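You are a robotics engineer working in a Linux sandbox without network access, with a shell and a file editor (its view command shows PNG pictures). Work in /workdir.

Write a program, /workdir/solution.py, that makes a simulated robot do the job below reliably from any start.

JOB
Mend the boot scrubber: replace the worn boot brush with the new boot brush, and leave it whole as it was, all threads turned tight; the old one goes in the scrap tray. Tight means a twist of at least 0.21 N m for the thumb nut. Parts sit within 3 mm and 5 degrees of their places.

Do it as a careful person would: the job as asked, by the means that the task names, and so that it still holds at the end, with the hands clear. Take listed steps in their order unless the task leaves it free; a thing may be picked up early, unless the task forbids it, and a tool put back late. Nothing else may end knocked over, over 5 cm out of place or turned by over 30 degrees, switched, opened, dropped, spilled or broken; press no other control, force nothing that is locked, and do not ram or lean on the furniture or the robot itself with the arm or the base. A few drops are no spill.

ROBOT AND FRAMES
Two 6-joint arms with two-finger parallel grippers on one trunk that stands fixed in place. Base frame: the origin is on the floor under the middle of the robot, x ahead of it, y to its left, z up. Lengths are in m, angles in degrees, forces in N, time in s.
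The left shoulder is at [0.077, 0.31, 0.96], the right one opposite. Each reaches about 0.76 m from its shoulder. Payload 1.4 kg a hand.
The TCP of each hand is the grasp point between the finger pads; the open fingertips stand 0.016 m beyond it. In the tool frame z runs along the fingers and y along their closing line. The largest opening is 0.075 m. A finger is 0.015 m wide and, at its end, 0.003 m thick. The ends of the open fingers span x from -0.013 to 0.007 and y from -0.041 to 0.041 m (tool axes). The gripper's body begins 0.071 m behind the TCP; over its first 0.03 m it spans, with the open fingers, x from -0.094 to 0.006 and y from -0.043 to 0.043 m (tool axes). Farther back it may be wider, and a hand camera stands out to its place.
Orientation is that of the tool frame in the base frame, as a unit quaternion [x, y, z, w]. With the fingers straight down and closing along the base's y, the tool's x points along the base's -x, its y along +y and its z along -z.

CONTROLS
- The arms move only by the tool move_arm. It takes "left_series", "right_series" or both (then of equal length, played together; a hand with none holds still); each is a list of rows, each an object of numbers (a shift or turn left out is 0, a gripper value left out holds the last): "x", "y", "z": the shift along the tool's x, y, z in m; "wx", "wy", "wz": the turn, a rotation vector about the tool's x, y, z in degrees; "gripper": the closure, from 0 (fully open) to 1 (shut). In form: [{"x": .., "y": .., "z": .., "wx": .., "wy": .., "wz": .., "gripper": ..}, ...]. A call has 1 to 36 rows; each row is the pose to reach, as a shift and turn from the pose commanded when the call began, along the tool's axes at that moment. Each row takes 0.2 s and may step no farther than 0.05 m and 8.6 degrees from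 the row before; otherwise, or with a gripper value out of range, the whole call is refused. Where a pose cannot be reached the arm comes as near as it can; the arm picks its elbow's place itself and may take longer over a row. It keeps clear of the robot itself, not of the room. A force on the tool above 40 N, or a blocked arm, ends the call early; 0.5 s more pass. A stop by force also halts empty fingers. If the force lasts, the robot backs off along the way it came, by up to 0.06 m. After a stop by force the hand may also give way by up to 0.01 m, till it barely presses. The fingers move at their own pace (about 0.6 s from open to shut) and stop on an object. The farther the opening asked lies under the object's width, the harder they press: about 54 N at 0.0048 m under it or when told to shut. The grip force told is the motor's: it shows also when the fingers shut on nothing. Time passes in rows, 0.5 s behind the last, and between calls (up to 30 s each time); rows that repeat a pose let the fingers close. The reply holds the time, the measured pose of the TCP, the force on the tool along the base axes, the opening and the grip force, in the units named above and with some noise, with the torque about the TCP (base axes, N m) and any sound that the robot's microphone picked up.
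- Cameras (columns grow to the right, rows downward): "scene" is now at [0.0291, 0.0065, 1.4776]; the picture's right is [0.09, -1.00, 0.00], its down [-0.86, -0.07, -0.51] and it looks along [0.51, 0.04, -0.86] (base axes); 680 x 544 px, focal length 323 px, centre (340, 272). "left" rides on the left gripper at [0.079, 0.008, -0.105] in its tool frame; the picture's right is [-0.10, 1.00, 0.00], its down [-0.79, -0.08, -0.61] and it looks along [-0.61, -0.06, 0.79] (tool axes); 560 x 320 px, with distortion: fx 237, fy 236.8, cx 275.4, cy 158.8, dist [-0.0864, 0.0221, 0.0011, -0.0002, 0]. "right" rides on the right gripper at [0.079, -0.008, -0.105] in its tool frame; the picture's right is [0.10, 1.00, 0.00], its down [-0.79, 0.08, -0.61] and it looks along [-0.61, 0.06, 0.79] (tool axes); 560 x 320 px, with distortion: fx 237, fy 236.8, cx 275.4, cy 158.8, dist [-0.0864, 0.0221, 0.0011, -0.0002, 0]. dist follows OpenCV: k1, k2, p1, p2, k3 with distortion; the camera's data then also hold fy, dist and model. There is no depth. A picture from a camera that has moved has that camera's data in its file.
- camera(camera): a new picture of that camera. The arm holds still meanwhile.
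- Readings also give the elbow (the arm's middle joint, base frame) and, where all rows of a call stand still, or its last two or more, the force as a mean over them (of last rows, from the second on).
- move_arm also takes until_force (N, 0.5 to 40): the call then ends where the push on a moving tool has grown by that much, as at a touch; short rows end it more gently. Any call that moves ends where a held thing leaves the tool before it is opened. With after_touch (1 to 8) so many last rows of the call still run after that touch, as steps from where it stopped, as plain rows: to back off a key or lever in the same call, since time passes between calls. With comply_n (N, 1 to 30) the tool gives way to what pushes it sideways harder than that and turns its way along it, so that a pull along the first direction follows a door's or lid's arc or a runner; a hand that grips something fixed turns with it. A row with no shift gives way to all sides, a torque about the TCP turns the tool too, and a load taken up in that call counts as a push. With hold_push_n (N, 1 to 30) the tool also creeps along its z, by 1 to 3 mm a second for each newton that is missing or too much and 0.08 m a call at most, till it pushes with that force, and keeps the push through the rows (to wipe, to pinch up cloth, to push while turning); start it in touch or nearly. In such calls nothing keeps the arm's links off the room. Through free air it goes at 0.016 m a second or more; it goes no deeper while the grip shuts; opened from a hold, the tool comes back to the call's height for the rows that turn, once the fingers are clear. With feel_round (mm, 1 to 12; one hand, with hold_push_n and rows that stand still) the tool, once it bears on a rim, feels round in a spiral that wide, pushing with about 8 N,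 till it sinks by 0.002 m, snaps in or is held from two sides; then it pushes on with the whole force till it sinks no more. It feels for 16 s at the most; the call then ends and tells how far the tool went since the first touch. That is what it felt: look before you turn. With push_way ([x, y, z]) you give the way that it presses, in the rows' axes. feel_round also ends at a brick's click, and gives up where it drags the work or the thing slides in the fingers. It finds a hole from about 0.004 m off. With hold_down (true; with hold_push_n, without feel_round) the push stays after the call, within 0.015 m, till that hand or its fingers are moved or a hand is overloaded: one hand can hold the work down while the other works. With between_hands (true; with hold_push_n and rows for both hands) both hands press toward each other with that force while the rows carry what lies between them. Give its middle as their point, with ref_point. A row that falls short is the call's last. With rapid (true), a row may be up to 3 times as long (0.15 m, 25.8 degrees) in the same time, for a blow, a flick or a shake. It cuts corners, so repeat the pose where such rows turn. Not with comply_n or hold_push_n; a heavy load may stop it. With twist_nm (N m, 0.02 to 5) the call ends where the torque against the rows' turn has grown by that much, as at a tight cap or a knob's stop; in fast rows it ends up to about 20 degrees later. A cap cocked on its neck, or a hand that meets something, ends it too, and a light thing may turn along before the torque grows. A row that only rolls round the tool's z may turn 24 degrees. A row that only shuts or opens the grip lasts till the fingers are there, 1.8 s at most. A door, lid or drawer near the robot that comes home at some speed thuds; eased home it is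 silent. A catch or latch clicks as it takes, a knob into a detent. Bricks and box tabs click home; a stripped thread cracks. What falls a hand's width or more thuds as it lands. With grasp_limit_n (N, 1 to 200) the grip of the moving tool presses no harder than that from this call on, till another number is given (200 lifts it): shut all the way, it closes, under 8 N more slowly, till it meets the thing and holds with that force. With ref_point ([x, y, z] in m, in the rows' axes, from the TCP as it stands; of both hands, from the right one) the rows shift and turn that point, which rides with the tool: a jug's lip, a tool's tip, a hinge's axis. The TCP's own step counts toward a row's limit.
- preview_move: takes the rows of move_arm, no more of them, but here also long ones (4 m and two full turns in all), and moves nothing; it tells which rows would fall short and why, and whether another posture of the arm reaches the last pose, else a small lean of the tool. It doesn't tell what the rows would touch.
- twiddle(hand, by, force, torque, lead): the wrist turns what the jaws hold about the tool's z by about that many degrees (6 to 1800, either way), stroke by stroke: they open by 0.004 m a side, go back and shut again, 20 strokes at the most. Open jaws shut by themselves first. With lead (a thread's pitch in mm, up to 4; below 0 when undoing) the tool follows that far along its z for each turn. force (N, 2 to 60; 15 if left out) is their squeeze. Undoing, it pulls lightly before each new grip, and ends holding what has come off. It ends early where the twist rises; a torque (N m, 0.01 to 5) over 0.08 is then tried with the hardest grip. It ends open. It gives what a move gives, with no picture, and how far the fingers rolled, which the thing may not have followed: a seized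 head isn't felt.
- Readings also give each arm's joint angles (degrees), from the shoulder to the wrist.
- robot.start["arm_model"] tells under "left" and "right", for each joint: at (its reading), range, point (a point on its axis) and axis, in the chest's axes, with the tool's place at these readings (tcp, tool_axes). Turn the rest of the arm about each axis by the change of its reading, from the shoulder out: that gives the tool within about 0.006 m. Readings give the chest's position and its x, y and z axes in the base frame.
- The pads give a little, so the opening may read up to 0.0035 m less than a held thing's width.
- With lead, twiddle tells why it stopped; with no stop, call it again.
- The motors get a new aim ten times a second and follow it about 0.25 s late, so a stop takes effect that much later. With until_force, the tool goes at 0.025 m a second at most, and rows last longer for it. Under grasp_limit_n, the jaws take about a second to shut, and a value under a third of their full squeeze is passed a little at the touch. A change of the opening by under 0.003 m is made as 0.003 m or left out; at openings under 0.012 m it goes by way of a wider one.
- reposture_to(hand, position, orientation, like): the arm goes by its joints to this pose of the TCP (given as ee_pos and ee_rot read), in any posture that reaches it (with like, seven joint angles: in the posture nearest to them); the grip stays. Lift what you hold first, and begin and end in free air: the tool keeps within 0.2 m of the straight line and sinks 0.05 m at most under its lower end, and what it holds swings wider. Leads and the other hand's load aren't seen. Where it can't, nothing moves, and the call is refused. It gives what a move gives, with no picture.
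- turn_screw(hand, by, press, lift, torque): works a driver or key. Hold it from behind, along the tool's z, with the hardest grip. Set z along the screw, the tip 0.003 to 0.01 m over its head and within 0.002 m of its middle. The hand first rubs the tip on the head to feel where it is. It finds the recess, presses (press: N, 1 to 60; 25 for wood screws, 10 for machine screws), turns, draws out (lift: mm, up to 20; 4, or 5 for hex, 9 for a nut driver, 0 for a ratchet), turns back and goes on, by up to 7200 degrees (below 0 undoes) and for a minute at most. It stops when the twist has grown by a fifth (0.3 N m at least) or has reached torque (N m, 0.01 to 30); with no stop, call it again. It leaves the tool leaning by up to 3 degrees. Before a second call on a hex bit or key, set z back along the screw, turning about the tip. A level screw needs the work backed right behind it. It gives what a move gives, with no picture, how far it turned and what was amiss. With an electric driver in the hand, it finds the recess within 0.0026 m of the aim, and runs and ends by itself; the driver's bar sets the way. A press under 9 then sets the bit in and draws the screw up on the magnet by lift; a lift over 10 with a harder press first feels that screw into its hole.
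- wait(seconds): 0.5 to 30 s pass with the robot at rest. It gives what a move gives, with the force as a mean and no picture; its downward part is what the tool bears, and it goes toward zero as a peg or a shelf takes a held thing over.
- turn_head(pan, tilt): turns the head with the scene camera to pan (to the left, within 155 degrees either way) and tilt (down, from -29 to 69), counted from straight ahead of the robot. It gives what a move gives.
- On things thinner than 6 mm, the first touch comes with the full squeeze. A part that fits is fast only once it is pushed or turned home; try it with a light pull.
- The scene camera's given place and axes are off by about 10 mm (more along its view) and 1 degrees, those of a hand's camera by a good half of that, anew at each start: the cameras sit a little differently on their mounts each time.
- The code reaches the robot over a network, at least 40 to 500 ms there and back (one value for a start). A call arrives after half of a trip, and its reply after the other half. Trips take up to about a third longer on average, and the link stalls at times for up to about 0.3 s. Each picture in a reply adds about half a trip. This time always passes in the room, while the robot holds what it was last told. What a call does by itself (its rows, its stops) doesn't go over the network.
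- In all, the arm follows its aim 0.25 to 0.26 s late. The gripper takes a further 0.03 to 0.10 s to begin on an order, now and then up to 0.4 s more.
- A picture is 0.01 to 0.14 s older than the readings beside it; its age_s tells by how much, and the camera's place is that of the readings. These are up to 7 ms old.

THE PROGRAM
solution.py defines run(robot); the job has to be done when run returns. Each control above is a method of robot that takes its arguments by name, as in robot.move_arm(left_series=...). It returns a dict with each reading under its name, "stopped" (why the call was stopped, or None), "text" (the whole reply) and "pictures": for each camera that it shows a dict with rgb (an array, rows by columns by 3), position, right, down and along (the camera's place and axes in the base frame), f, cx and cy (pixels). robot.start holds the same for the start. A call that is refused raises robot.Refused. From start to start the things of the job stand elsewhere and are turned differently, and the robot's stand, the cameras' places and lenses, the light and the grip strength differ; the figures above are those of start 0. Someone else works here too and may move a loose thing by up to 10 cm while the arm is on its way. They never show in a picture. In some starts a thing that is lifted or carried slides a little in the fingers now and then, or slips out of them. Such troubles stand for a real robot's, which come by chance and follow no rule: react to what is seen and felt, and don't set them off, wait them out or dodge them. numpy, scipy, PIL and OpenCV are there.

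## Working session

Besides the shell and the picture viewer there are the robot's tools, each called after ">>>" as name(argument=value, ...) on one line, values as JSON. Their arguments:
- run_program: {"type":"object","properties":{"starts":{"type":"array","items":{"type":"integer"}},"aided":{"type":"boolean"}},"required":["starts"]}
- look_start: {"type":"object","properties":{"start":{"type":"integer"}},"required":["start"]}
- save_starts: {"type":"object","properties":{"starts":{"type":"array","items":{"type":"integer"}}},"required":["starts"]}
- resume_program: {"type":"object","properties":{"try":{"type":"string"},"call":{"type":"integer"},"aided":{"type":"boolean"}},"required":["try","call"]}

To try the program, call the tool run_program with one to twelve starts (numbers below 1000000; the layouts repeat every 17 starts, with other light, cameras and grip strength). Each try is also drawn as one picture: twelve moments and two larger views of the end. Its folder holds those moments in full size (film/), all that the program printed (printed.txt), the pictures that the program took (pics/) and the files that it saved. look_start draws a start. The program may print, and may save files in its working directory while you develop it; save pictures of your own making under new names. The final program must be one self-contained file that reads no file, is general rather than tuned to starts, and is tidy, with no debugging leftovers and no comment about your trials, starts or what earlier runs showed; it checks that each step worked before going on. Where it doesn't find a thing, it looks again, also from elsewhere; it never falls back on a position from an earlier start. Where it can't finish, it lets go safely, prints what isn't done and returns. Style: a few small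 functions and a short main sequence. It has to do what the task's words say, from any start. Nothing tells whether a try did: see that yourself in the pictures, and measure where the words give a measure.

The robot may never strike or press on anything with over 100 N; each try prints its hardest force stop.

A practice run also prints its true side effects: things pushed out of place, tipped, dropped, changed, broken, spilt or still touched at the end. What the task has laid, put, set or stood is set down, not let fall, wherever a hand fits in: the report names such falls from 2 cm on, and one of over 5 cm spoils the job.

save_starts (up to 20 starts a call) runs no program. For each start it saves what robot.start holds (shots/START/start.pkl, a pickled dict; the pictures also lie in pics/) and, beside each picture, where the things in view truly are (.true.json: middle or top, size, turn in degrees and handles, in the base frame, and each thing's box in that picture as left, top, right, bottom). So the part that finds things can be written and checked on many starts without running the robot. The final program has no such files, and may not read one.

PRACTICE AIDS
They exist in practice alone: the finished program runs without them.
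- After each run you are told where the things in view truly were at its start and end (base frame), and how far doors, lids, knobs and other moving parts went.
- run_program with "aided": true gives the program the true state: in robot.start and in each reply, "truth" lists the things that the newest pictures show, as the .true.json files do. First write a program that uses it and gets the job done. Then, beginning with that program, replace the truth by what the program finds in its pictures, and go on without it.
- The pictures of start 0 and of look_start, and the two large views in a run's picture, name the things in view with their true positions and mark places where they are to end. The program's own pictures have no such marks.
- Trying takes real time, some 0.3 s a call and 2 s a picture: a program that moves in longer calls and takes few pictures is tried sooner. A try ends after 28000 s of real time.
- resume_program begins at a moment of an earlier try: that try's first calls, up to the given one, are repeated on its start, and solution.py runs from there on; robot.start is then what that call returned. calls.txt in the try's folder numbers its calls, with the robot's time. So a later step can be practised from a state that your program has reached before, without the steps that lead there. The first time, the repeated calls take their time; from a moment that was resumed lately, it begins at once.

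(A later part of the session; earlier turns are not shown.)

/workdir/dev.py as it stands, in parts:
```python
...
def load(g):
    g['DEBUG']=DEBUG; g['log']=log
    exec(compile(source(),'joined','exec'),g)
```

```bash
cd /workdir; python3 -c "
import pickle,numpy as np,glob
np.set_printoptions(precision=2,suppress=True,linewidth=200)
for f in sorted(glob.glob('runs/006*/log.pkl')):
    L=pickle.load(open(f,'rb')); print(f)
    for t,a,j,a2,j2,F in (L[:30] if 'start10' in f else []):
        print(t,'dcmd',np.degrees(a2-a),'dq',np.degrees(j2-j),'lag',np.degrees(a2-j2))
    D=np.array([np.degrees(a2-j2) for t,a,j,a2,j2,F in L if t=='dither']); print('dither',D[::2].mean(0),D[::2].std(0),D[1::2].mean(0),D[1::2].std(0))
    D=np.array([np.degrees(a2-j2) for t,a,j,a2,j2,F in L if t=='step']); print('step',D.mean(0),D.std(0),D.min(0),D.max(0))
"
```

```text
runs/006_start10/log.pkl
still dcmd [0. 0. 0. 0. 0. 0.] dq [ 0.03  0.03 -0.   -0.39 -0.09 -0.09] lag [ 0.39  0.88 -1.2   0.37 -0.1  -0.13]
still dcmd [0. 0. 0. 0. 0. 0.] dq [0. 0. 0. 0. 0. 0.] lag [ 0.39  0.88 -1.2   0.37 -0.1  -0.13]
still dcmd [0. 0. 0. 0. 0. 0.] dq [ 0.01  0.01 -0.01  0.    0.    0.01] lag [ 0.38  0.87 -1.19  0.37 -0.1  -0.14]
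still dcmd [0. 0. 0. 0. 0. 0.] dq [-0.    0.    0.02 -0.02 -0.   -0.  ] lag [ 0.38  0.87 -1.21  0.39 -0.1  -0.14]
step dcmd [0.   0.5  0.05 0.52 0.   0.  ] dq [ 0.01  0.45 -0.17  0.31 -0.05  0.03] lag [ 0.37  0.92 -0.99  0.61 -0.05 -0.17]
step dcmd [-0.39  0.26  0.6   0.59  0.    0.41] dq [-0.16  0.29 -0.01  0.42  0.04  0.08] lag [ 0.15  0.89 -0.38  0.77 -0.09  0.16]
step dcmd [-0.25  0.36  0.23  0.38  0.    0.27] dq [-0.07  0.49  0.01  0.42  0.02  0.03] lag [-0.03  0.76 -0.15  0.73 -0.11  0.4 ]
step dcmd [-0.23 -0.13  0.3   0.49  0.    0.08] dq [-0.13  0.04  0.15  0.38 -0.05  0.12] lag [-0.13  0.59 -0.01  0.84 -0.06  0.36]
step dcmd [-0.11 -0.4   0.56  0.29 -0.58  0.32] dq [-0.    0.07 -0.01  0.61 -0.26  0.48] lag [-0.24  0.13  0.57  0.52 -0.37  0.21]
step dcmd [-0.28 -0.45  0.44  0.56 -0.11  0.45] dq [-0.32 -0.11  0.46  0.66 -0.34  0.16] lag [-0.19 -0.22  0.55  0.42 -0.14  0.5 ]
step dcmd [-0.5  -0.31  0.18 -0.49 -0.56  0.2 ] dq [-0.38  0.01  0.21 -0.01 -0.26  0.21] lag [-0.31 -0.54  0.52 -0.05 -0.44  0.49]
step dcmd [-0.47 -0.33  0.56  0.09 -0.51  0.09] dq [-0.49  0.04  0.56  0.06 -0.42  0.21] lag [-0.29 -0.91  0.52 -0.03 -0.53  0.36]
step dcmd [-0.21 -0.37  0.35  0.5  -0.36 -0.21] dq [-0.32 -0.19  0.24  0.24 -0.73 -0.05] lag [-0.17 -1.1   0.64  0.23 -0.16  0.2 ]
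step dcmd [-0.27 -0.55 -0.07 -0.5   0.28 -0.51] dq [-0.25 -0.85  0.53 -0.12  0.14 -0.13] lag [-0.2  -0.8   0.03 -0.15 -0.02 -0.18]
step dcmd [ 0.08 -0.26 -0.29 -0.32 -0.59 -0.48] dq [ 0.04 -0.46 -0.13 -0.34 -0.15 -0.06] lag [-0.15 -0.6  -0.12 -0.13 -0.45 -0.59]
step dcmd [ 0.53  0.5  -0.42 -0.58  0.56 -0.46] dq [ 0.26  0.05  0.06 -0.43  0.24 -0.56] lag [ 0.12 -0.15 -0.6  -0.28 -0.13 -0.49]
step dcmd [ 0.37 -0.16  0.34 -0.34  0.1   0.59] dq [ 0.39  0.09 -0.13 -0.09  0.04  0.15] lag [ 0.1  -0.39 -0.13 -0.53 -0.07 -0.05]
step dcmd [ 0.37 -0.38  0.58 -0.09  0.32 -0.46] dq [ 0.18 -0.12  0.07 -0.17 -0.1  -0.38] lag [ 0.29 -0.65  0.37 -0.45  0.35 -0.14]
step dcmd [ 0.47 -0.55 -0.12 -0.09  0.09 -0.53] dq [ 0.62 -0.35  0.13 -0.12  0.16 -0.32] lag [ 0.13 -0.85  0.12 -0.42  0.28 -0.34]
step dcmd [ 0.1  -0.37 -0.16 -0.49  0.32 -0.59] dq [ 0.11 -0.42 -0.15 -0.41  0.51 -0.62] lag [ 0.13 -0.79  0.12 -0.5   0.09 -0.31]
step dcmd [ 0.51 -0.26 -0.23 -0.6   0.48 -0.32] dq [ 0.46 -0.16  0.02 -0.32  0.19 -0.02] lag [ 0.18 -0.9  -0.13 -0.78  0.38 -0.61]
step dcmd [ 0.25 -0.28  0.35 -0.11  0.27 -0.05] dq [ 0.07 -0.29 -0.17 -0.45  0.06 -0.39] lag [ 0.36 -0.89  0.39 -0.44  0.6  -0.26]
step dcmd [ 0.59  0.33 -0.46 -0.55  0.31 -0.53] dq [ 1.02 -0.02  0.04 -0.53  0.92 -0.23] lag [-0.08 -0.55 -0.12 -0.46 -0.01 -0.56]
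step dcmd [ 0.28 -0.37 -0.12 -0.56 -0.43 -0.5 ] dq [ 0.1  -0.1  -0.03 -0.58 -0.22 -0.71] lag [ 0.11 -0.82 -0.21 -0.45 -0.21 -0.36]
step dcmd [ 0.24  0.14 -0.27 -0.46 -0.29  0.37] dq [ 0.33 -0.05  0.1  -0.18 -0.06  0.09] lag [ 0.01 -0.63 -0.57 -0.73 -0.44 -0.08]
step dcmd [-0.43  0.23  0.15  0.42 -0.25  0.23] dq [-0.2   0.08 -0.13  0.05 -0.13  0.07] lag [-0.22 -0.47 -0.3  -0.36 -0.56  0.09]
step dcmd [-0.36  0.06  0.44  0.44  0.41  0.39] dq [-0.33 -0.06  0.08  0.1  -0.03  0.14] lag [-0.25 -0.36  0.06 -0.01 -0.13  0.33]
step dcmd [-0.13 -0.22 -0.44  0.55  0.24  0.18] dq [ 0.05  0.03 -0.07  0.17  0.27  0.5 ] lag [-0.42 -0.61 -0.32  0.37 -0.16  0.01]
step dcmd [-0.11  0.3  -0.27 -0.18  0.46  0.4 ] dq [-0.13  0.09 -0.26  0.28  0.01  0.32] lag [-0.4  -0.4  -0.32 -0.09  0.29  0.1 ]
step dcmd [-0.52 -0.5  -0.27 -0.31  0.5  -0.42] dq [-0.62 -0.13  0.07 -0.23  0.4  -0.3 ] lag [-0.3  -0.77 -0.66 -0.17  0.39 -0.03]
dither [-0.01 -0.11 -0.08 -0.09 -0.02 -0.03] [0.14 0.15 0.33 0.23 0.1  0.11] [-0.07 -0.05 -0.06 -0.04 -0.03  0.01] [0.09 0.19 0.22 0.17 0.06 0.11]
step [-0.05 -0.13 -0.05  0.03  0.02 -0.  ] [0.24 0.58 0.42 0.38 0.32 0.31] [-0.61 -1.1  -1.01 -0.78 -0.56 -0.61] [0.56 0.92 0.78 0.84 0.6  0.56]
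runs/006_start3/log.pkl
dither [ 0.01  0.14 -0.34  0.08  0.01  0.01] [0.08 0.18 0.16 0.14 0.08 0.11] [-0.08  0.12 -0.24 -0.03 -0.08 -0.03] [0.04 0.22 0.16 0.16 0.07 0.12]
step [-0.06  0.08 -0.17  0.02  0.02 -0.02] [0.24 0.56 0.36 0.33 0.36 0.28] [-0.54 -0.88 -1.11 -0.64 -0.67 -0.62] [0.32 1.07 0.54 0.59 0.79 0.41]
runs/006_start7/log.pkl
dither [ 0.04  0.11 -0.29  0.07 -0.06  0.01] [0.07 0.16 0.12 0.14 0.09 0.14] [ 0.    0.05 -0.12  0.05 -0.06  0.05] [0.08 0.25 0.15 0.1  0.1  0.05]
step [-0.04  0.03 -0.2   0.11  0.05 -0.03] [0.27 0.58 0.35 0.32 0.42 0.33] [-0.46 -0.97 -0.92 -0.71 -0.66 -0.65] [0.48 1.02 0.4  0.63 0.76 0.54]
```

```bash
cd /workdir; ls; cat dev.py; cat src/a_geom.py src/b_shapes.py
```

```text
__pycache__
dev.py
exp1.py
kin.py
lib0.py
mont.py
pics
runs
shots
solution.py
src
start0
t1.py
t2.py
t3.py
t4.py
t5.py
tmp
vis0.py
"""development helpers: join the sources, log to files"""
import glob,pickle,os,cv2,numpy as np
def source(): return ''.join(open(f).read() for f in sorted(glob.glob('/workdir/src/*.py')))
N=[0]; LOGF=[None]; FITS=[]
def log(*a):
    if LOGF[0] is None: LOGF[0]=open('dbg.txt','a')
    with np.printoptions(precision=2,suppress=True,linewidth=200):
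        print(*a,file=LOGF[0],flush=True)
def overlay(view,uv,ok,s=2):
    im=cv2.resize(view.rgb[:,:,::-1],None,fx=s,fy=s,interpolation=cv2.INTER_CUBIC)
    for p,o in zip(uv,ok):
        cv2.circle(im,tuple((((p+0.5)*s-0.5)*16).astype(int)),16,(0,255,0) if o else (255,0,255),-1,cv2.LINE_AA,4)
    return im
SAVE=[True]
def DEBUG(kind,*a):
    if kind=='fit':
        FITS.append(a); del FITS[:-40]
        if SAVE[0]:
            N[0]+=1; os.makedirs('fits',exist_ok=True); cv2.imwrite('fits/%03d.jpg'%N[0],overlay(*a)); log('   fit',N[0],round(float(np.mean(a[2])),2),len(a[2]))
    elif kind=='move':
        arm,opt,n=a; r=arm.reply
        ex=[l for l in r['text'].split('\n') if not l.startswith(('left_','right_','time','chest','head','left joints','right joints'))]
        log('  t%.1f'%r['time_s'],arm.name[0],'n',n,arm.pose[:3,3]*1000,'F',arm.force,'Tz',r[arm.name+'_ft_torque'][2],'w',round(arm.opening*1000,1),'g',r[arm.name+'_grip_force'],opt or '',*ex)
    else: log(kind,*a)
def load(g):
    g['DEBUG']=DEBUG; g['log']=log
    exec(compile(source(),'joined','exec'),g)
import cv2
import numpy as np
from numpy.linalg import inv, norm
from scipy.optimize import least_squares
from scipy.spatial import ConvexHull
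from scipy.spatial.transform import Rotation


class Failed(Exception):
    """A step did not work and cannot be made good."""


# ---------------------------------------------------------------- poses (4 x 4 matrices)

def shift(x=0.0, y=0.0, z=0.0):
    pose = np.eye(4)
    pose[:3, 3] = x, y, z
    return pose


def from_vector(v):
    """Pose from a shift and a rotation vector."""
    pose = shift(*v[:3])
    pose[:3, :3] = cv2.Rodrigues(np.array(v[3:], float))[0]
    return pose


def to_vector(pose):
    return np.r_[pose[:3, 3], Rotation.from_matrix(pose[:3, :3]).as_rotvec()]


def turn(x=0.0, y=0.0, z=0.0):
    return from_vector(np.radians([0, 0, 0, x, y, z]))


def from_axes(axes, position):
    pose = shift(*position)
    pose[:3, :3] = Rotation.from_matrix(np.transpose(axes)).as_matrix()
    return pose


def apply(pose, points):
    return np.asarray(points) @ pose[:3, :3].T + pose[:3, 3]


def yaw_of(pose):
    return np.degrees(np.arctan2(pose[1, 0], pose[0, 0]))


def tilt_of(pose):
    return np.degrees(np.arccos(np.clip(pose[2, 2], -1, 1)))


def gap(a, b):
    """Distance (m) and angle (degrees) between two poses."""
    v = to_vector(inv(a) @ b)
    return norm(v[:3]), np.degrees(norm(v[3:]))


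def between(a, b, t):
    return a @ from_vector(to_vector(inv(a) @ b) * t)


DOWN = turn(y=180)  # fingers down, hand camera on the robot's side


# ---------------------------------------------------------------- shapes of the things (mm)

COLOURS = dict(red=(160, 62, 56), wood=(210, 160, 98), brass=(160, 125, 30), steel=(150, 150, 143),
               black=(55, 54, 54), mud=(75, 62, 48), straw=(195, 165, 60), grey=(135, 137, 140),
               hand=(85, 85, 87), bench=(82, 90, 74), wall=(190, 190, 185))
OPPONENT = np.array([[1, -1, 0], [0, 1, -1], [0.1, 0.2, 0.1]])  # red-green, yellow-blue, brightness


class Part:
    """A convex piece of one colour. Only a sharp one has an outline worth fitting."""

    def __init__(self, corners_mm, colour, sharp=True):
        self.corners = np.array(corners_mm, float) / 1000
        self.faces = np.unique(ConvexHull(self.corners).equations.round(7), axis=0)
        self.colour, self.sharp = OPPONENT @ COLOURS[colour], sharp


def box(xs, ys, zs, bevel=0.0):
    signs = np.array([[i, j, k] for i in (-1, 1) for j in (-1, 1) for k in (-1, 1)])
    middle, half = np.mean([xs, ys, zs], 1), np.ptp([xs, ys, zs], axis=1) / 2
    ways = np.vstack([np.eye(3), (1 - np.eye(3)) * 0.707]) if bevel else [np.zeros(3)]
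    return np.vstack([middle + signs * (half - bevel + bevel * way) for way in ways])


def drum(rings, x=0.0):
    a = np.linspace(0, 2 * np.pi, 32, endpoint=False)
    return np.vstack([np.c_[x + r * np.cos(a), r * np.sin(a), np.full(32, z)] for r, z in rings])


def hand_parts(opening, side):
    """The fingers and the gripper's body in the tool frame; the two hands mirror each other."""
    waist = [(7.4, 5.9, -12.8), (7.4, 0.3, -12.8), (-27.5, 0.3, -12.8), (-27.5, 3.9, -12.8)]
    tip = waist + [(x, y, 11.7) for x in (7.4, -1) for y in (-0.1, 1.9)] + [(-5.3, -0.1, 15.2)]
    pieces = [(box((-4, 5.9), (-20, 34.8), (-76, -64.2)) - [0, opening * 500, 0]) * [1, -side, 1]]
    for way, shoulder, (x, y, z) in ((side, (7.4, 22.2, -52.4), (4.5, 24.1, -70.1)),
                                     (-side, (7.4, 23.4, -55.5), (7.4, 23.8, -63.2))):
        root = waist + [shoulder, (x, y, z), (x, 5, z), (-58.3, 2.7, -47.1), (-80, 5, z), (-80, y, z)]
        pieces += [(np.array(piece) + [0, opening * 500, 0]) * [1, way, 1] for piece in (tip, root)]
    return [Part(p, "hand") for p in pieces] + [Part(box((-90, 1), (-42, 42), (-100, -68)), "hand", False)]


def base_parts():
    parts = [Part(box((-160, 160), (-100, 100), (4, 18.3), 1.5), "red")]
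    for s in (-1, 1):
        parts += [Part(box((-70, 70), (84.4 * s, 98.2 * s), (18, 77.9), 2), "wood"),
                  Part(box((-62, 62), (60 * s, 85 * s), (38, 76)), "black", False)]
    return parts


def frame_parts():
    corners = [(a * x, b * y, z) for x, y in ((145.4, 22), (137, 30.4))
               for a in (-1, 1) for b in (-1, 1) for z in (0.8, 2.8)]
    return [Part(corners, "steel")] + [Part(box((74 * s, 77 * s), (-28, 28), (3, 22)), "steel", False)
                                       for s in (-1, 1)]


def nut_parts():
    return [Part(drum([(15.5, 6.7), (15.5, 16.6), (15.1, 17)]), "brass")]


def brush_parts(worn):
    return [Part(box((-95, 95), (-26, 26), (0, 18), 2), "mud" if worn else "wood"),
            Part(box((-70, 70), (-21, 21), (18, 39 if worn else 44)), "mud" if worn else "straw", not worn)]
```

```bash
cd /workdir; cat src/c_vision.py src/d_arm.py
```

```text
# ---------------------------------------------------------------- fitting shapes to pictures

class View:
    """A picture with its lens and the camera's pose."""

    def __init__(self, picture, balance=(1, 1, 1)):
        self.rgb = picture["rgb"]
        self.pose = from_axes([picture[k] for k in ("right", "down", "along")], picture["position"])
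        self.focal = np.array([picture["f"], picture.get("fy", picture["f"])])
        self.centre = np.array([picture["cx"], picture["cy"]])
        self.lens = np.array(picture.get("dist", np.zeros(5)), float)
        colour = (self.rgb * np.array(balance) @ OPPONENT.T).astype(np.float32)
        self.colour = cv2.GaussianBlur(colour, (0, 0), 0.6)

    def pixels(self, points):
        x, y = np.moveaxis(points[..., :2] / np.maximum(points[..., 2:], 1e-3), -1, 0)
        k1, k2, p1, p2, k3 = self.lens
        r = np.minimum(x * x + y * y, 4)
        g = 1 + r * (k1 + r * (k2 + r * k3))
        return np.stack([x * g + 2 * p1 * x * y + p2 * (r + 2 * x * x),
                         y * g + 2 * p2 * x * y + p1 * (r + 2 * y * y)], -1) * self.focal + self.centre

    def shows(self, points, margin=4):
        uv = self.pixels(points)
        return ((uv > margin) & (uv < np.array(self.rgb.shape[1::-1]) - margin - 1)).all(-1) & (points[..., 2] > 0.02)

    def sample(self, uv):
        return cv2.remap(self.colour, uv.astype(np.float32), None, cv2.INTER_LINEAR, borderMode=cv2.BORDER_REPLICATE)


def depth_to(part, pose, rays):
    """How far each ray from the camera goes before it enters the part (infinite if it misses)."""
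    normals = part.faces[:, :3] @ pose[:3, :3].T
    slope = rays @ normals.T
    reach = (normals @ pose[:3, 3] - part.faces[:, 3]) / np.where(slope == 0, 1e-12, slope)
    enter, leave = np.where(slope < 0, reach, -np.inf).max(1), np.where(slope >= 0, reach, np.inf).min(1)
    return np.where((enter < leave) & (leave > 0), enter, np.inf)


def outline(part, pose, step):
    """Points on the part's outline (its own frame), step radians apart, with outward normals (camera frame)."""
    points = apply(pose, part.corners)
    face = part.faces[np.argmax(part.faces @ inv(pose)[:, 3]), :3]
    towards = -pose[:3, :3] @ face
    if (points @ towards).min() <= 0:
        return np.zeros((0, 6))
    flat = points @ np.linalg.svd([towards])[2][1:].T / (points @ towards)[:, None]
    i = cv2.convexHull((flat * 1000).astype(np.float32), returnPoints=False)[:, 0]
    j = np.roll(i, -1)
    normals = np.cross(points[i], points[j])
    length = norm(normals, axis=1) / norm(points[i], axis=1) / norm(points[j], axis=1)
    ends = np.cumsum(length)
    at = np.arange(step / 2, ends[-1], step)
    k = np.searchsorted(ends, at)
    t = ((ends[k] - at) / length[k])[:, None]
    normals = normals[k] / norm(normals[k], axis=1, keepdims=True)
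    return np.c_[part.corners[i[k]] * t + part.corners[j[k]] * (1 - t),
                 -normals * np.sign(normals @ points.mean(0))[:, None]]


def visible_edges(view, parts, pose, others, ground):
    """Outline points that nothing hides, their normals in the picture and the colour step expected there."""
    pixel = 1 / view.focal[0]
    rims = [outline(p, pose, 4 * pixel) if p.sharp else np.zeros((0, 6)) for p in parts]
    owner = np.repeat(np.arange(len(parts)), [len(r) for r in rims])
    rims = np.vstack(rims)
    seen = view.shows(apply(pose, rims[:, :3]))
    local, outward, owner = rims[seen, :3], rims[seen, 3:], owner[seen]
    points = apply(pose, local)
    rays = points / norm(points, axis=1, keepdims=True)
    scene = [(p, pose) for p in parts] + others
    inside, outside = (np.array([depth_to(p, m, rays + s * 2 * pixel * outward) for p, m in scene]) for s in (-1, 1))
    colours = np.array([p.colour for p, _ in scene])
    behind = np.where(np.isfinite(outside.min(0))[:, None], colours[outside.argmin(0)], OPPONENT @ COLOURS[ground])
    step = colours[owner] - behind
    keep = ((inside.argmin(0) == owner) & np.isfinite(inside.min(0))
            & (outside.min(0) > norm(points, axis=1) - 0.004) & (norm(step, axis=1) > 20))
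    uv = view.pixels(points)
    normal = (view.pixels(points + 1e-4 * np.cross(outward, rays)) - uv)[:, ::-1] * [1, -1]
    normal *= np.sign(((view.pixels(points + 1e-4 * outward) - uv) * normal).sum(1, keepdims=True))
    return local[keep], normal[keep] / norm(normal[keep], axis=1, keepdims=True), step[keep]


def match_edges(view, uv, normal, step, reach):
    """Search along each normal for the expected colour step: where it is, and how clear."""
    along = np.arange(-reach - 1, reach + 1.01, 0.5)
    lines = uv[:, None] + along[:, None] * normal[:, None]
    colour = np.mean([view.sample(lines + side * normal[:, None, ::-1] * [1, -1]) for side in (-1.5, 0, 1.5)], 0)
    change = (colour[:, :-4] - colour[:, 4:]) / norm(step, axis=1)[:, None, None]
    like = (change * step[:, None]).sum(2) / norm(step, axis=1)[:, None]
    unlike = np.sqrt(np.maximum((change ** 2).sum(2) - like ** 2, 0))
    left, middle, right, along = like[:, :-2], like[:, 1:-1], like[:, 2:], along[3:-3]
    score = np.minimum(like - unlike / 2, 0.35)[:, 1:-1] * (1 - 0.4 * (along / reach) ** 2)
    score = np.where((middle >= left) & (middle > right), score, -1)
    best = np.arange(len(uv)), score.argmax(1)
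    fine = (left - right)[best] / np.minimum((left + right - 2 * middle)[best], -1e-6) / 4
    return uv + (along[best[1]] + np.clip(fine, -0.5, 0.5))[:, None] * normal, np.clip((score[best] - 0.06) / 0.15, 0, 1)


def fit_outline(view, parts, guess, spread, others=(), reach=12, ground="bench"):
    """Pose of the parts in the camera's frame, near guess, and the share of their outline that was found.

    spread is the doubt about guess, in mm and degrees along the parts' own axes."""
    prior = np.diag(np.r_[np.array(spread[:3]) / 1000, np.radians(spread[3:])] ** -2.0)
    pose, nudges = guess, [from_vector(e) for e in np.eye(6) * 1e-5]
    for reach in np.r_[np.geomspace(reach, 3, 3 + int(reach / 5)), 3]:
        local, normal, step = visible_edges(view, parts, pose, list(others), ground)
        if len(local) < 10:
            return guess, 0.0
        found, clear = match_edges(view, view.pixels(apply(pose, local)), normal, step, reach)

        def misses(at):
            return ((view.pixels(apply(at, local)) - found) * normal).sum(1)

        for scale in np.maximum(0.6, reach / np.array([2, 4, 6, 8])):
            miss = misses(pose)
            slope = np.array([misses(pose @ nudge) - miss for nudge in nudges]) * 1e5
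            weighted = slope * clear / (scale ** 2 + miss ** 2) / 4
            pull = weighted @ miss + prior @ to_vector(inv(guess) @ pose)
            pose = pose @ from_vector(-np.linalg.solve(weighted @ slope.T + prior, pull))
    DEBUG("fit", view, view.pixels(apply(pose, local)), (clear > 0.2) & (abs(misses(pose)) < 1.2))
    return pose, np.mean((clear > 0.2) & (abs(misses(pose)) < 1.2))


# ---------------------------------------------------------------- the arms

JOINTS = [0, 1, 3, 4, 5, 6]  # the third of the seven readings is a blank
STICKING = np.radians([0.3, 0.65, 0.65, 0.45, 0.3, 0.45])  # how far a moving joint trails its command
FULL_OPENING = 0.075


class Arm:
    """One arm. Poses are true tool poses: the joint readings corrected by what its camera has shown."""

    def __init__(self, robot, name):
        self.robot, self.name, self.side = robot, name, 1 if name == "left" else -1
        model, chest = robot.start["arm_model"][name], np.array(robot.start["chest position"])
        self.zero, self.limits = np.radians(model["at"])[JOINTS], np.radians(model["range"])[JOINTS]
        self.points, self.axes = np.array(model["point"])[JOINTS] + chest, np.array(model["axis"])[JOINTS]
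        self.axes /= norm(self.axes, axis=1, keepdims=True)
        self.tool = from_axes(model["tool_axes"], model["tcp"] + chest)
        self.offsets, self.balance = np.zeros(6), np.ones(3)
        self.read(robot.start)
        self.aim = self.joints
        self.mount = inv(self.forward(self.joints)[0]) @ View(robot.start["pictures"][name]).pose

    def forward(self, joints):
        """Tool pose and Jacobian."""
        pose, axes, points = np.eye(4), [], []
        for axis, point, angle in zip(self.axes, self.points, joints - self.zero):
            axes.append(pose[:3, :3] @ axis)
            points.append(apply(pose, point))
            pose = pose @ from_vector(np.r_[point, axis * angle]) @ shift(*-point)
        pose = pose @ self.tool
        return pose, np.c_[np.cross(axes, pose[:3, 3] - points), axes].T

    def inverse(self, goal, joints):
        """Joint angles for a tool pose, limits aside, or None if the arm is too short."""
        for _ in range(25):
            pose, jacobian = self.forward(joints)
            miss = np.r_[goal[:3, 3] - pose[:3, 3], cv2.Rodrigues(goal[:3, :3] @ pose[:3, :3].T)[0][:, 0]]
            if abs(miss).max() < 1e-5:
                return joints
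            step = np.linalg.solve(jacobian.T @ jacobian + 1e-6 * np.eye(6), jacobian.T @ miss)
            joints = joints + step * min(1, 0.5 / abs(step).max())
        return None

    def solve(self, goal):
        """The joint readings at which the tool is truly at goal, or None."""
        azimuth = np.arctan2(*(goal[:2, 3] - self.points[0, :2])[::-1])
        roll = (np.radians(yaw_of(goal @ DOWN)) - azimuth + np.pi) % (2 * np.pi) - np.pi
        joints = self.inverse(goal, np.array([azimuth * self.axes[0, 2], 0.6, 1.2, 1.1, np.pi / 2, roll * self.side]))
        return None if joints is None else joints - self.offsets

    def slack(self, *goals):
        """Degrees left to the nearest joint limit over these poses; negative if one is out of reach."""
        worst = np.inf
        for goal in goals:
            joints = self.solve(goal)
            if joints is None:
                return -90.0
            worst = min(worst, np.degrees(np.minimum(joints - self.limits[:, 0], self.limits[:, 1] - joints).min()))
        return worst

    def read(self, reply):
        self.reply, self.opening = reply, reply[self.name + "_gripper_width"]
        self.force = np.array(reply[self.name + "_ft_force"])
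        told = from_axes(Rotation.from_quat(reply[self.name + "_ee_rot"]).as_matrix().T, reply[self.name + "_ee_pos"])
        rough = np.radians(reply[self.name + "_joint angles"])[JOINTS]
        fine = self.inverse(told, rough)
        self.joints = rough if fine is None else rough + np.clip(fine - rough, -0.005, 0.005)

    @property
    def pose(self):
        return self.forward(self.joints + self.offsets)[0]

    def send(self, postures, closures=None, **options):
        """Play joint postures as rows of one call. True if they ran to the end."""
        start, rows = inv(self.forward(self.aim)[0]), []
        for k, joints in enumerate(postures):
            v = to_vector(start @ self.forward(joints)[0])
            rows.append(dict(zip(("x", "y", "z", "wx", "wy", "wz"), np.r_[v[:3], np.degrees(v[3:])].tolist())))
            if closures is not None:
                rows[-1]["gripper"] = float(closures[k])
        self.read(self.robot.move_arm(**{self.name + "_series": rows}, **options))
        whole = not self.reply["stopped"] and "out of reach" not in self.reply["text"]
        led = {"hold_push_n", "comply_n"} & set(options)
        self.aim = postures[-1] if whole and not led else self.joints
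        DEBUG("move", self, options, len(rows))
        return whole

    def travel(self, waypoints, pace=1.0, **options):
        """Go through joint waypoints, aiming past the last by what friction holds back."""
        lead = STICKING * np.clip((waypoints[-1] - ([self.joints] + waypoints)[-2]) / 0.002, -1, 1)
        postures = [self.aim]
        for joints in waypoints[:-1] + [waypoints[-1] + lead]:
            joints, start = np.clip(joints, self.limits[:, 0] + 0.006, self.limits[:, 1] - 0.006), postures[-1]
            poses = [self.forward(start + (joints - start) * t)[0] for t in np.linspace(0, 1, 5)]
            rows = int(np.ceil(max(max(d / 0.035, a / 7) for d, a in map(gap, poses, poses[1:])) * 4 / pace + 1e-6))
            postures += [start + (joints - start) * (k + 1) / rows for k in range(rows)]
        return all(self.send(postures[k:k + 36], **options) for k in range(1, len(postures), 36))

    def line(self, goal, pace=0.5, **options):
        """Move the tool straight to goal."""
        start = self.pose
        distance, angle = gap(start, goal)
        count = int(max(distance / 0.02, angle / 10)) + 1
        waypoints = [self.solve(between(start, goal, (k + 1) / count)) for k in range(count)]
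        if any(joints is None for joints in waypoints):
            raise Failed("a place is out of reach")
        return self.travel(waypoints, pace, **options)

    def settle(self, goal, within=0.0007):
        """Creep up on goal till the readings say that the tool is there."""
        wanted = self.solve(goal)
        for _ in range(8):
            distance, angle = gap(self.pose, goal)
            if distance < within and angle < 0.6:
                return True
            miss, trail = wanted - self.joints, self.aim - self.joints
            lead = np.sign(miss) * np.clip(trail * np.sign(miss), 0.5 * STICKING, 2.5 * STICKING)
            aim = np.where(abs(miss) > np.radians(0.06), wanted + lead, self.aim)
            aim = np.clip(aim, self.limits[:, 0] + 0.002, self.limits[:, 1] - 0.002)
            if gap(self.forward(aim)[0], self.forward(self.aim)[0])[0] > 0.02:
                self.line(goal)
            else:
                self.send([aim])
        return False

    def grip(self, opening, force=200):
        """Open or shut the fingers; returns the opening reached."""
        self.send([self.aim] * 2, [1 - opening / FULL_OPENING] * 2, grasp_limit_n=force)
        return self.opening

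    def snap(self):
        view = View(self.robot.camera(camera=self.name)["pictures"][self.name], self.balance)
        view.pose = self.pose @ self.mount
        return view

    def parts_in_view(self):
        return [(part, inv(self.mount)) for part in hand_parts(self.opening, self.side)]
```

```bash
cd /workdir; cat exp1.py; ls runs; cat shots/10/pics/*scene*.true.json | head -120
```

```text
import sys; sys.path.insert(0,'/workdir')
import dev,pickle; dev.load(globals())
def away(arm):
    return shift(0.40,0.3*arm.side,1.15)@turn(y=-80)@DOWN
def home(arm): return shift(0.27,0.3*arm.side,1.0)@DOWN
def cal_fingers(arm):
    arm.travel([arm.solve(home(arm)),arm.solve(away(arm))])
    for opening in (0.075,0.02,0.075):
        arm.grip(opening); view=arm.snap()
        cam,q=fit_outline(view,[p for p in hand_parts(arm.opening,arm.side)],inv(arm.mount),(5,5,5,.5,.5,.5),reach=24 if opening==0.075 else 6,ground='wall')
        log('mount',q,to_vector(inv(arm.mount)@inv(cam))*1000); arm.mount=inv(cam)
    arm.travel([arm.solve(home(arm))])
def assembly():
    out=[]
    for parts,M in ((base_parts(),np.eye(4)),(frame_parts(),shift(z=.037)),(nut_parts(),shift(.125,0,.04)),(nut_parts(),shift(-.125,0,.04)),(brush_parts(True)[1:],shift(z=.019))):
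        for p in parts:
            n=Part(apply(M,p.corners)*1000,'red',p.sharp); n.colour=p.colour; out.append(n)
    return out
def see(arm,B,parts,reach=12,spread=(20,20,20,6,6,6)):
    view=arm.snap(); M,q=fit_outline(view,parts,inv(view.pose)@B,spread,arm.parts_in_view(),reach)
    return M,q,view
def calibrate(arm,B,parts):
    obs=[]; B0=B
    for u,v,z,lean,roll in ((.08,-.06,.16,15,0),(.16,-.02,.14,15,-50),(.10,-.03,.14,35,25),(.125,0,.11,10,-25)):
        p=apply(B,[-u*arm.side,v,z]); az=np.degrees(np.arctan2(*(p[:2]-arm.points[0,:2])[::-1]))
        while True:
            G=shift(*p)@turn(z=az)@turn(y=-lean)@turn(z=roll*arm.side)@DOWN
            if arm.slack(G)>3: break
            lean+=5
        arm.travel([arm.solve(G)])
        M,q,view=see(arm,B,parts,30 if not obs else 16)
        obs.append((arm.joints,arm.mount@M))
        def res(x):
            Bx=B0@from_vector(x[6:])
            return np.r_[np.ravel([to_vector(inv(S)@inv(arm.forward(j+x[:6])[0])@Bx)/([.001]*3+[.004]*3) for j,S in obs]),x[:6]/.03,x[6:]/[.02,.02,.002,.001,.001,.03]]
        r=least_squares(res,np.zeros(12)); arm.offsets=r.x[:6]; B=B0@from_vector(r.x[6:])
        log('cal',q,np.degrees(arm.offsets),r.x[6:]*1000,np.abs(r.fun[:-12]).max())
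    return B
def run(robot):
    A={h:Arm(robot,h) for h in('left','right')}
    S=[t for t in robot.start['truth'] if t['name']=='scrubber base'][0]
    B=shift(*S['centre'][:2],.78)@turn(z=S['yaw']); parts=assembly()
    for a in A.values(): cal_fingers(a)
    arm=A['left']; B=calibrate(arm,B,parts)
    for z in(.085,.07):
        p=apply(B,[-.125,0,z]); az=np.degrees(np.arctan2(*(p[:2]-arm.points[0,:2])[::-1]))
        G=shift(*p)@turn(z=az)@DOWN
        arm.line(G); arm.settle(G)
        M,q,view=see(arm,B,parts,6,(3,3,3,1,1,1)); log('B change',to_vector(inv(B)@view.pose@M)*1000); B=view.pose@M
    arm.grip(.045)
    G=shift(*apply(B,[-.125,0,.060]))@turn(z=az)@DOWN
    arm.line(G); arm.settle(G); arm.snap()
    arm.grip(0,15); M,q,view=see(arm,B,parts,6,(3,3,3,1,1,1)); log('B change',to_vector(inv(B)@view.pose@M)*1000)
    pickle.dump({h:(a.mount,a.offsets,B) for h,a in A.items()},open('state.pkl','wb'))
    for k in range(4):
        r=robot.twiddle(hand='left',by=-1080,force=15,lead=-1.25); arm.read(r); arm.aim=arm.joints; DEBUG('move',arm,{},0)
        r=robot.camera(camera='left'); log([t for t in r['truth'] if 'nut' in t['name'] or 'base' in t['name']])
        if 'off' in arm.reply['text']: break
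    arm.line(shift(z=.04)@arm.pose); r=robot.camera(camera='left'); log([t for t in r['truth'] if 'nut' in t['name'] or 'base' in t['name']])
002_start0
003_start10
004_start10
004_start14
004_start3
004_start7
005_start10
006_start10
006_start3
006_start7
{"time_s": 0.0, "things": [{"name": "scrubber base", "centre": [0.368, 0.094, 0.819], "size": [0.32, 0.2, 0.078], "yaw": -93.0, "tilt": 0, "foot_top_z": [0.78, 0.858], "box": [251, 221, 386, 316]}, {"name": "new boot brush", "centre": [0.36, 0.354, 0.802], "size": [0.19, 0.052, 0.044], "yaw": 12.0, "tilt": 0, "foot_top_z": [0.78, 0.824], "box": [207, 233, 235, 301]}, {"name": "scraper frame", "centre": [0.368, 0.094, 0.828], "size": [0.29, 0.06, 0.022], "yaw": -93.0, "tilt": 0, "foot_top_z": [0.817, 0.839], "box": [262, 248, 380, 283]}, {"name": "thumb nut", "centre": [0.375, 0.218, 0.828], "size": [0.03, 0.03, 0.017], "yaw": -93.0, "tilt": 0, "foot_top_z": [0.82, 0.837], "box": [264, 250, 278, 263]}, {"name": "thumb nut", "centre": [0.361, -0.031, 0.828], "size": [0.03, 0.03, 0.017], "yaw": -93.0, "tilt": 0, "foot_top_z": [0.82, 0.837], "box": [365, 262, 378, 276]}, {"name": "worn boot brush", "centre": [0.368, 0.094, 0.818], "size": [0.19, 0.052, 0.039], "yaw": -93.0, "tilt": 0, "foot_top_z": [0.799, 0.838], "box": [283, 250, 357, 282]}, {"name": "scrap", "top": [0.365, -0.188, 0.784], "size": [0.124, 0.234], "yaw": -93.0}, {"name": "scrap tray", "centre": [0.365, -0.188, 0.795], "size": [0.13, 0.24, 0.03], "yaw": -93.0, "tilt": 0, "foot_top_z": [0.78, 0.81], "box": [404, 235, 463, 330]}, {"name": "middle bench drawer", "centre": [0.406, 0.32, 0.662], "handles": [[0.219, 0.32, 0.677]], "moves": "slides", "axis": [-1.0, 0.0, 0.0], "now": 0.0, "shut_open": [0.0, 0.33], "box": [156, 315, 329, 335]}, {"name": "scrubber leaflet",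 "centre": [0.634, 0.021, 0.913], "size": [0.42, 0.193, 0.265], "yaw": -92.0, "tilt": 0, "foot_top_z": [0.78, 1.045], "box": [275, 92, 457, 228]}, {"name": "right bench drawer", "centre": [0.406, -0.187, 0.662], "handles": [[0.219, -0.187, 0.677]], "moves": "slides", "axis": [-1.0, 0.0, 0.0], "now": 0.0, "shut_open": [0.0, 0.33], "box": [330, 330, 512, 351]}, {"name": "olive duster", "centre": [0.606, 0.434, 0.793], "corners": [[0.67, 0.398, 0.782], [0.668, 0.496, 0.781], [0.55, 0.475, 0.782], [0.577, 0.375, 0.798]], "top_z": 0.819, "own_corners": [[0.668, 0.496, 0.781], [0.55, 0.475, 0.782], [0.549, 0.404, 0.782], [0.67, 0.398, 0.782]], "lies_open": 0.36}]}
```

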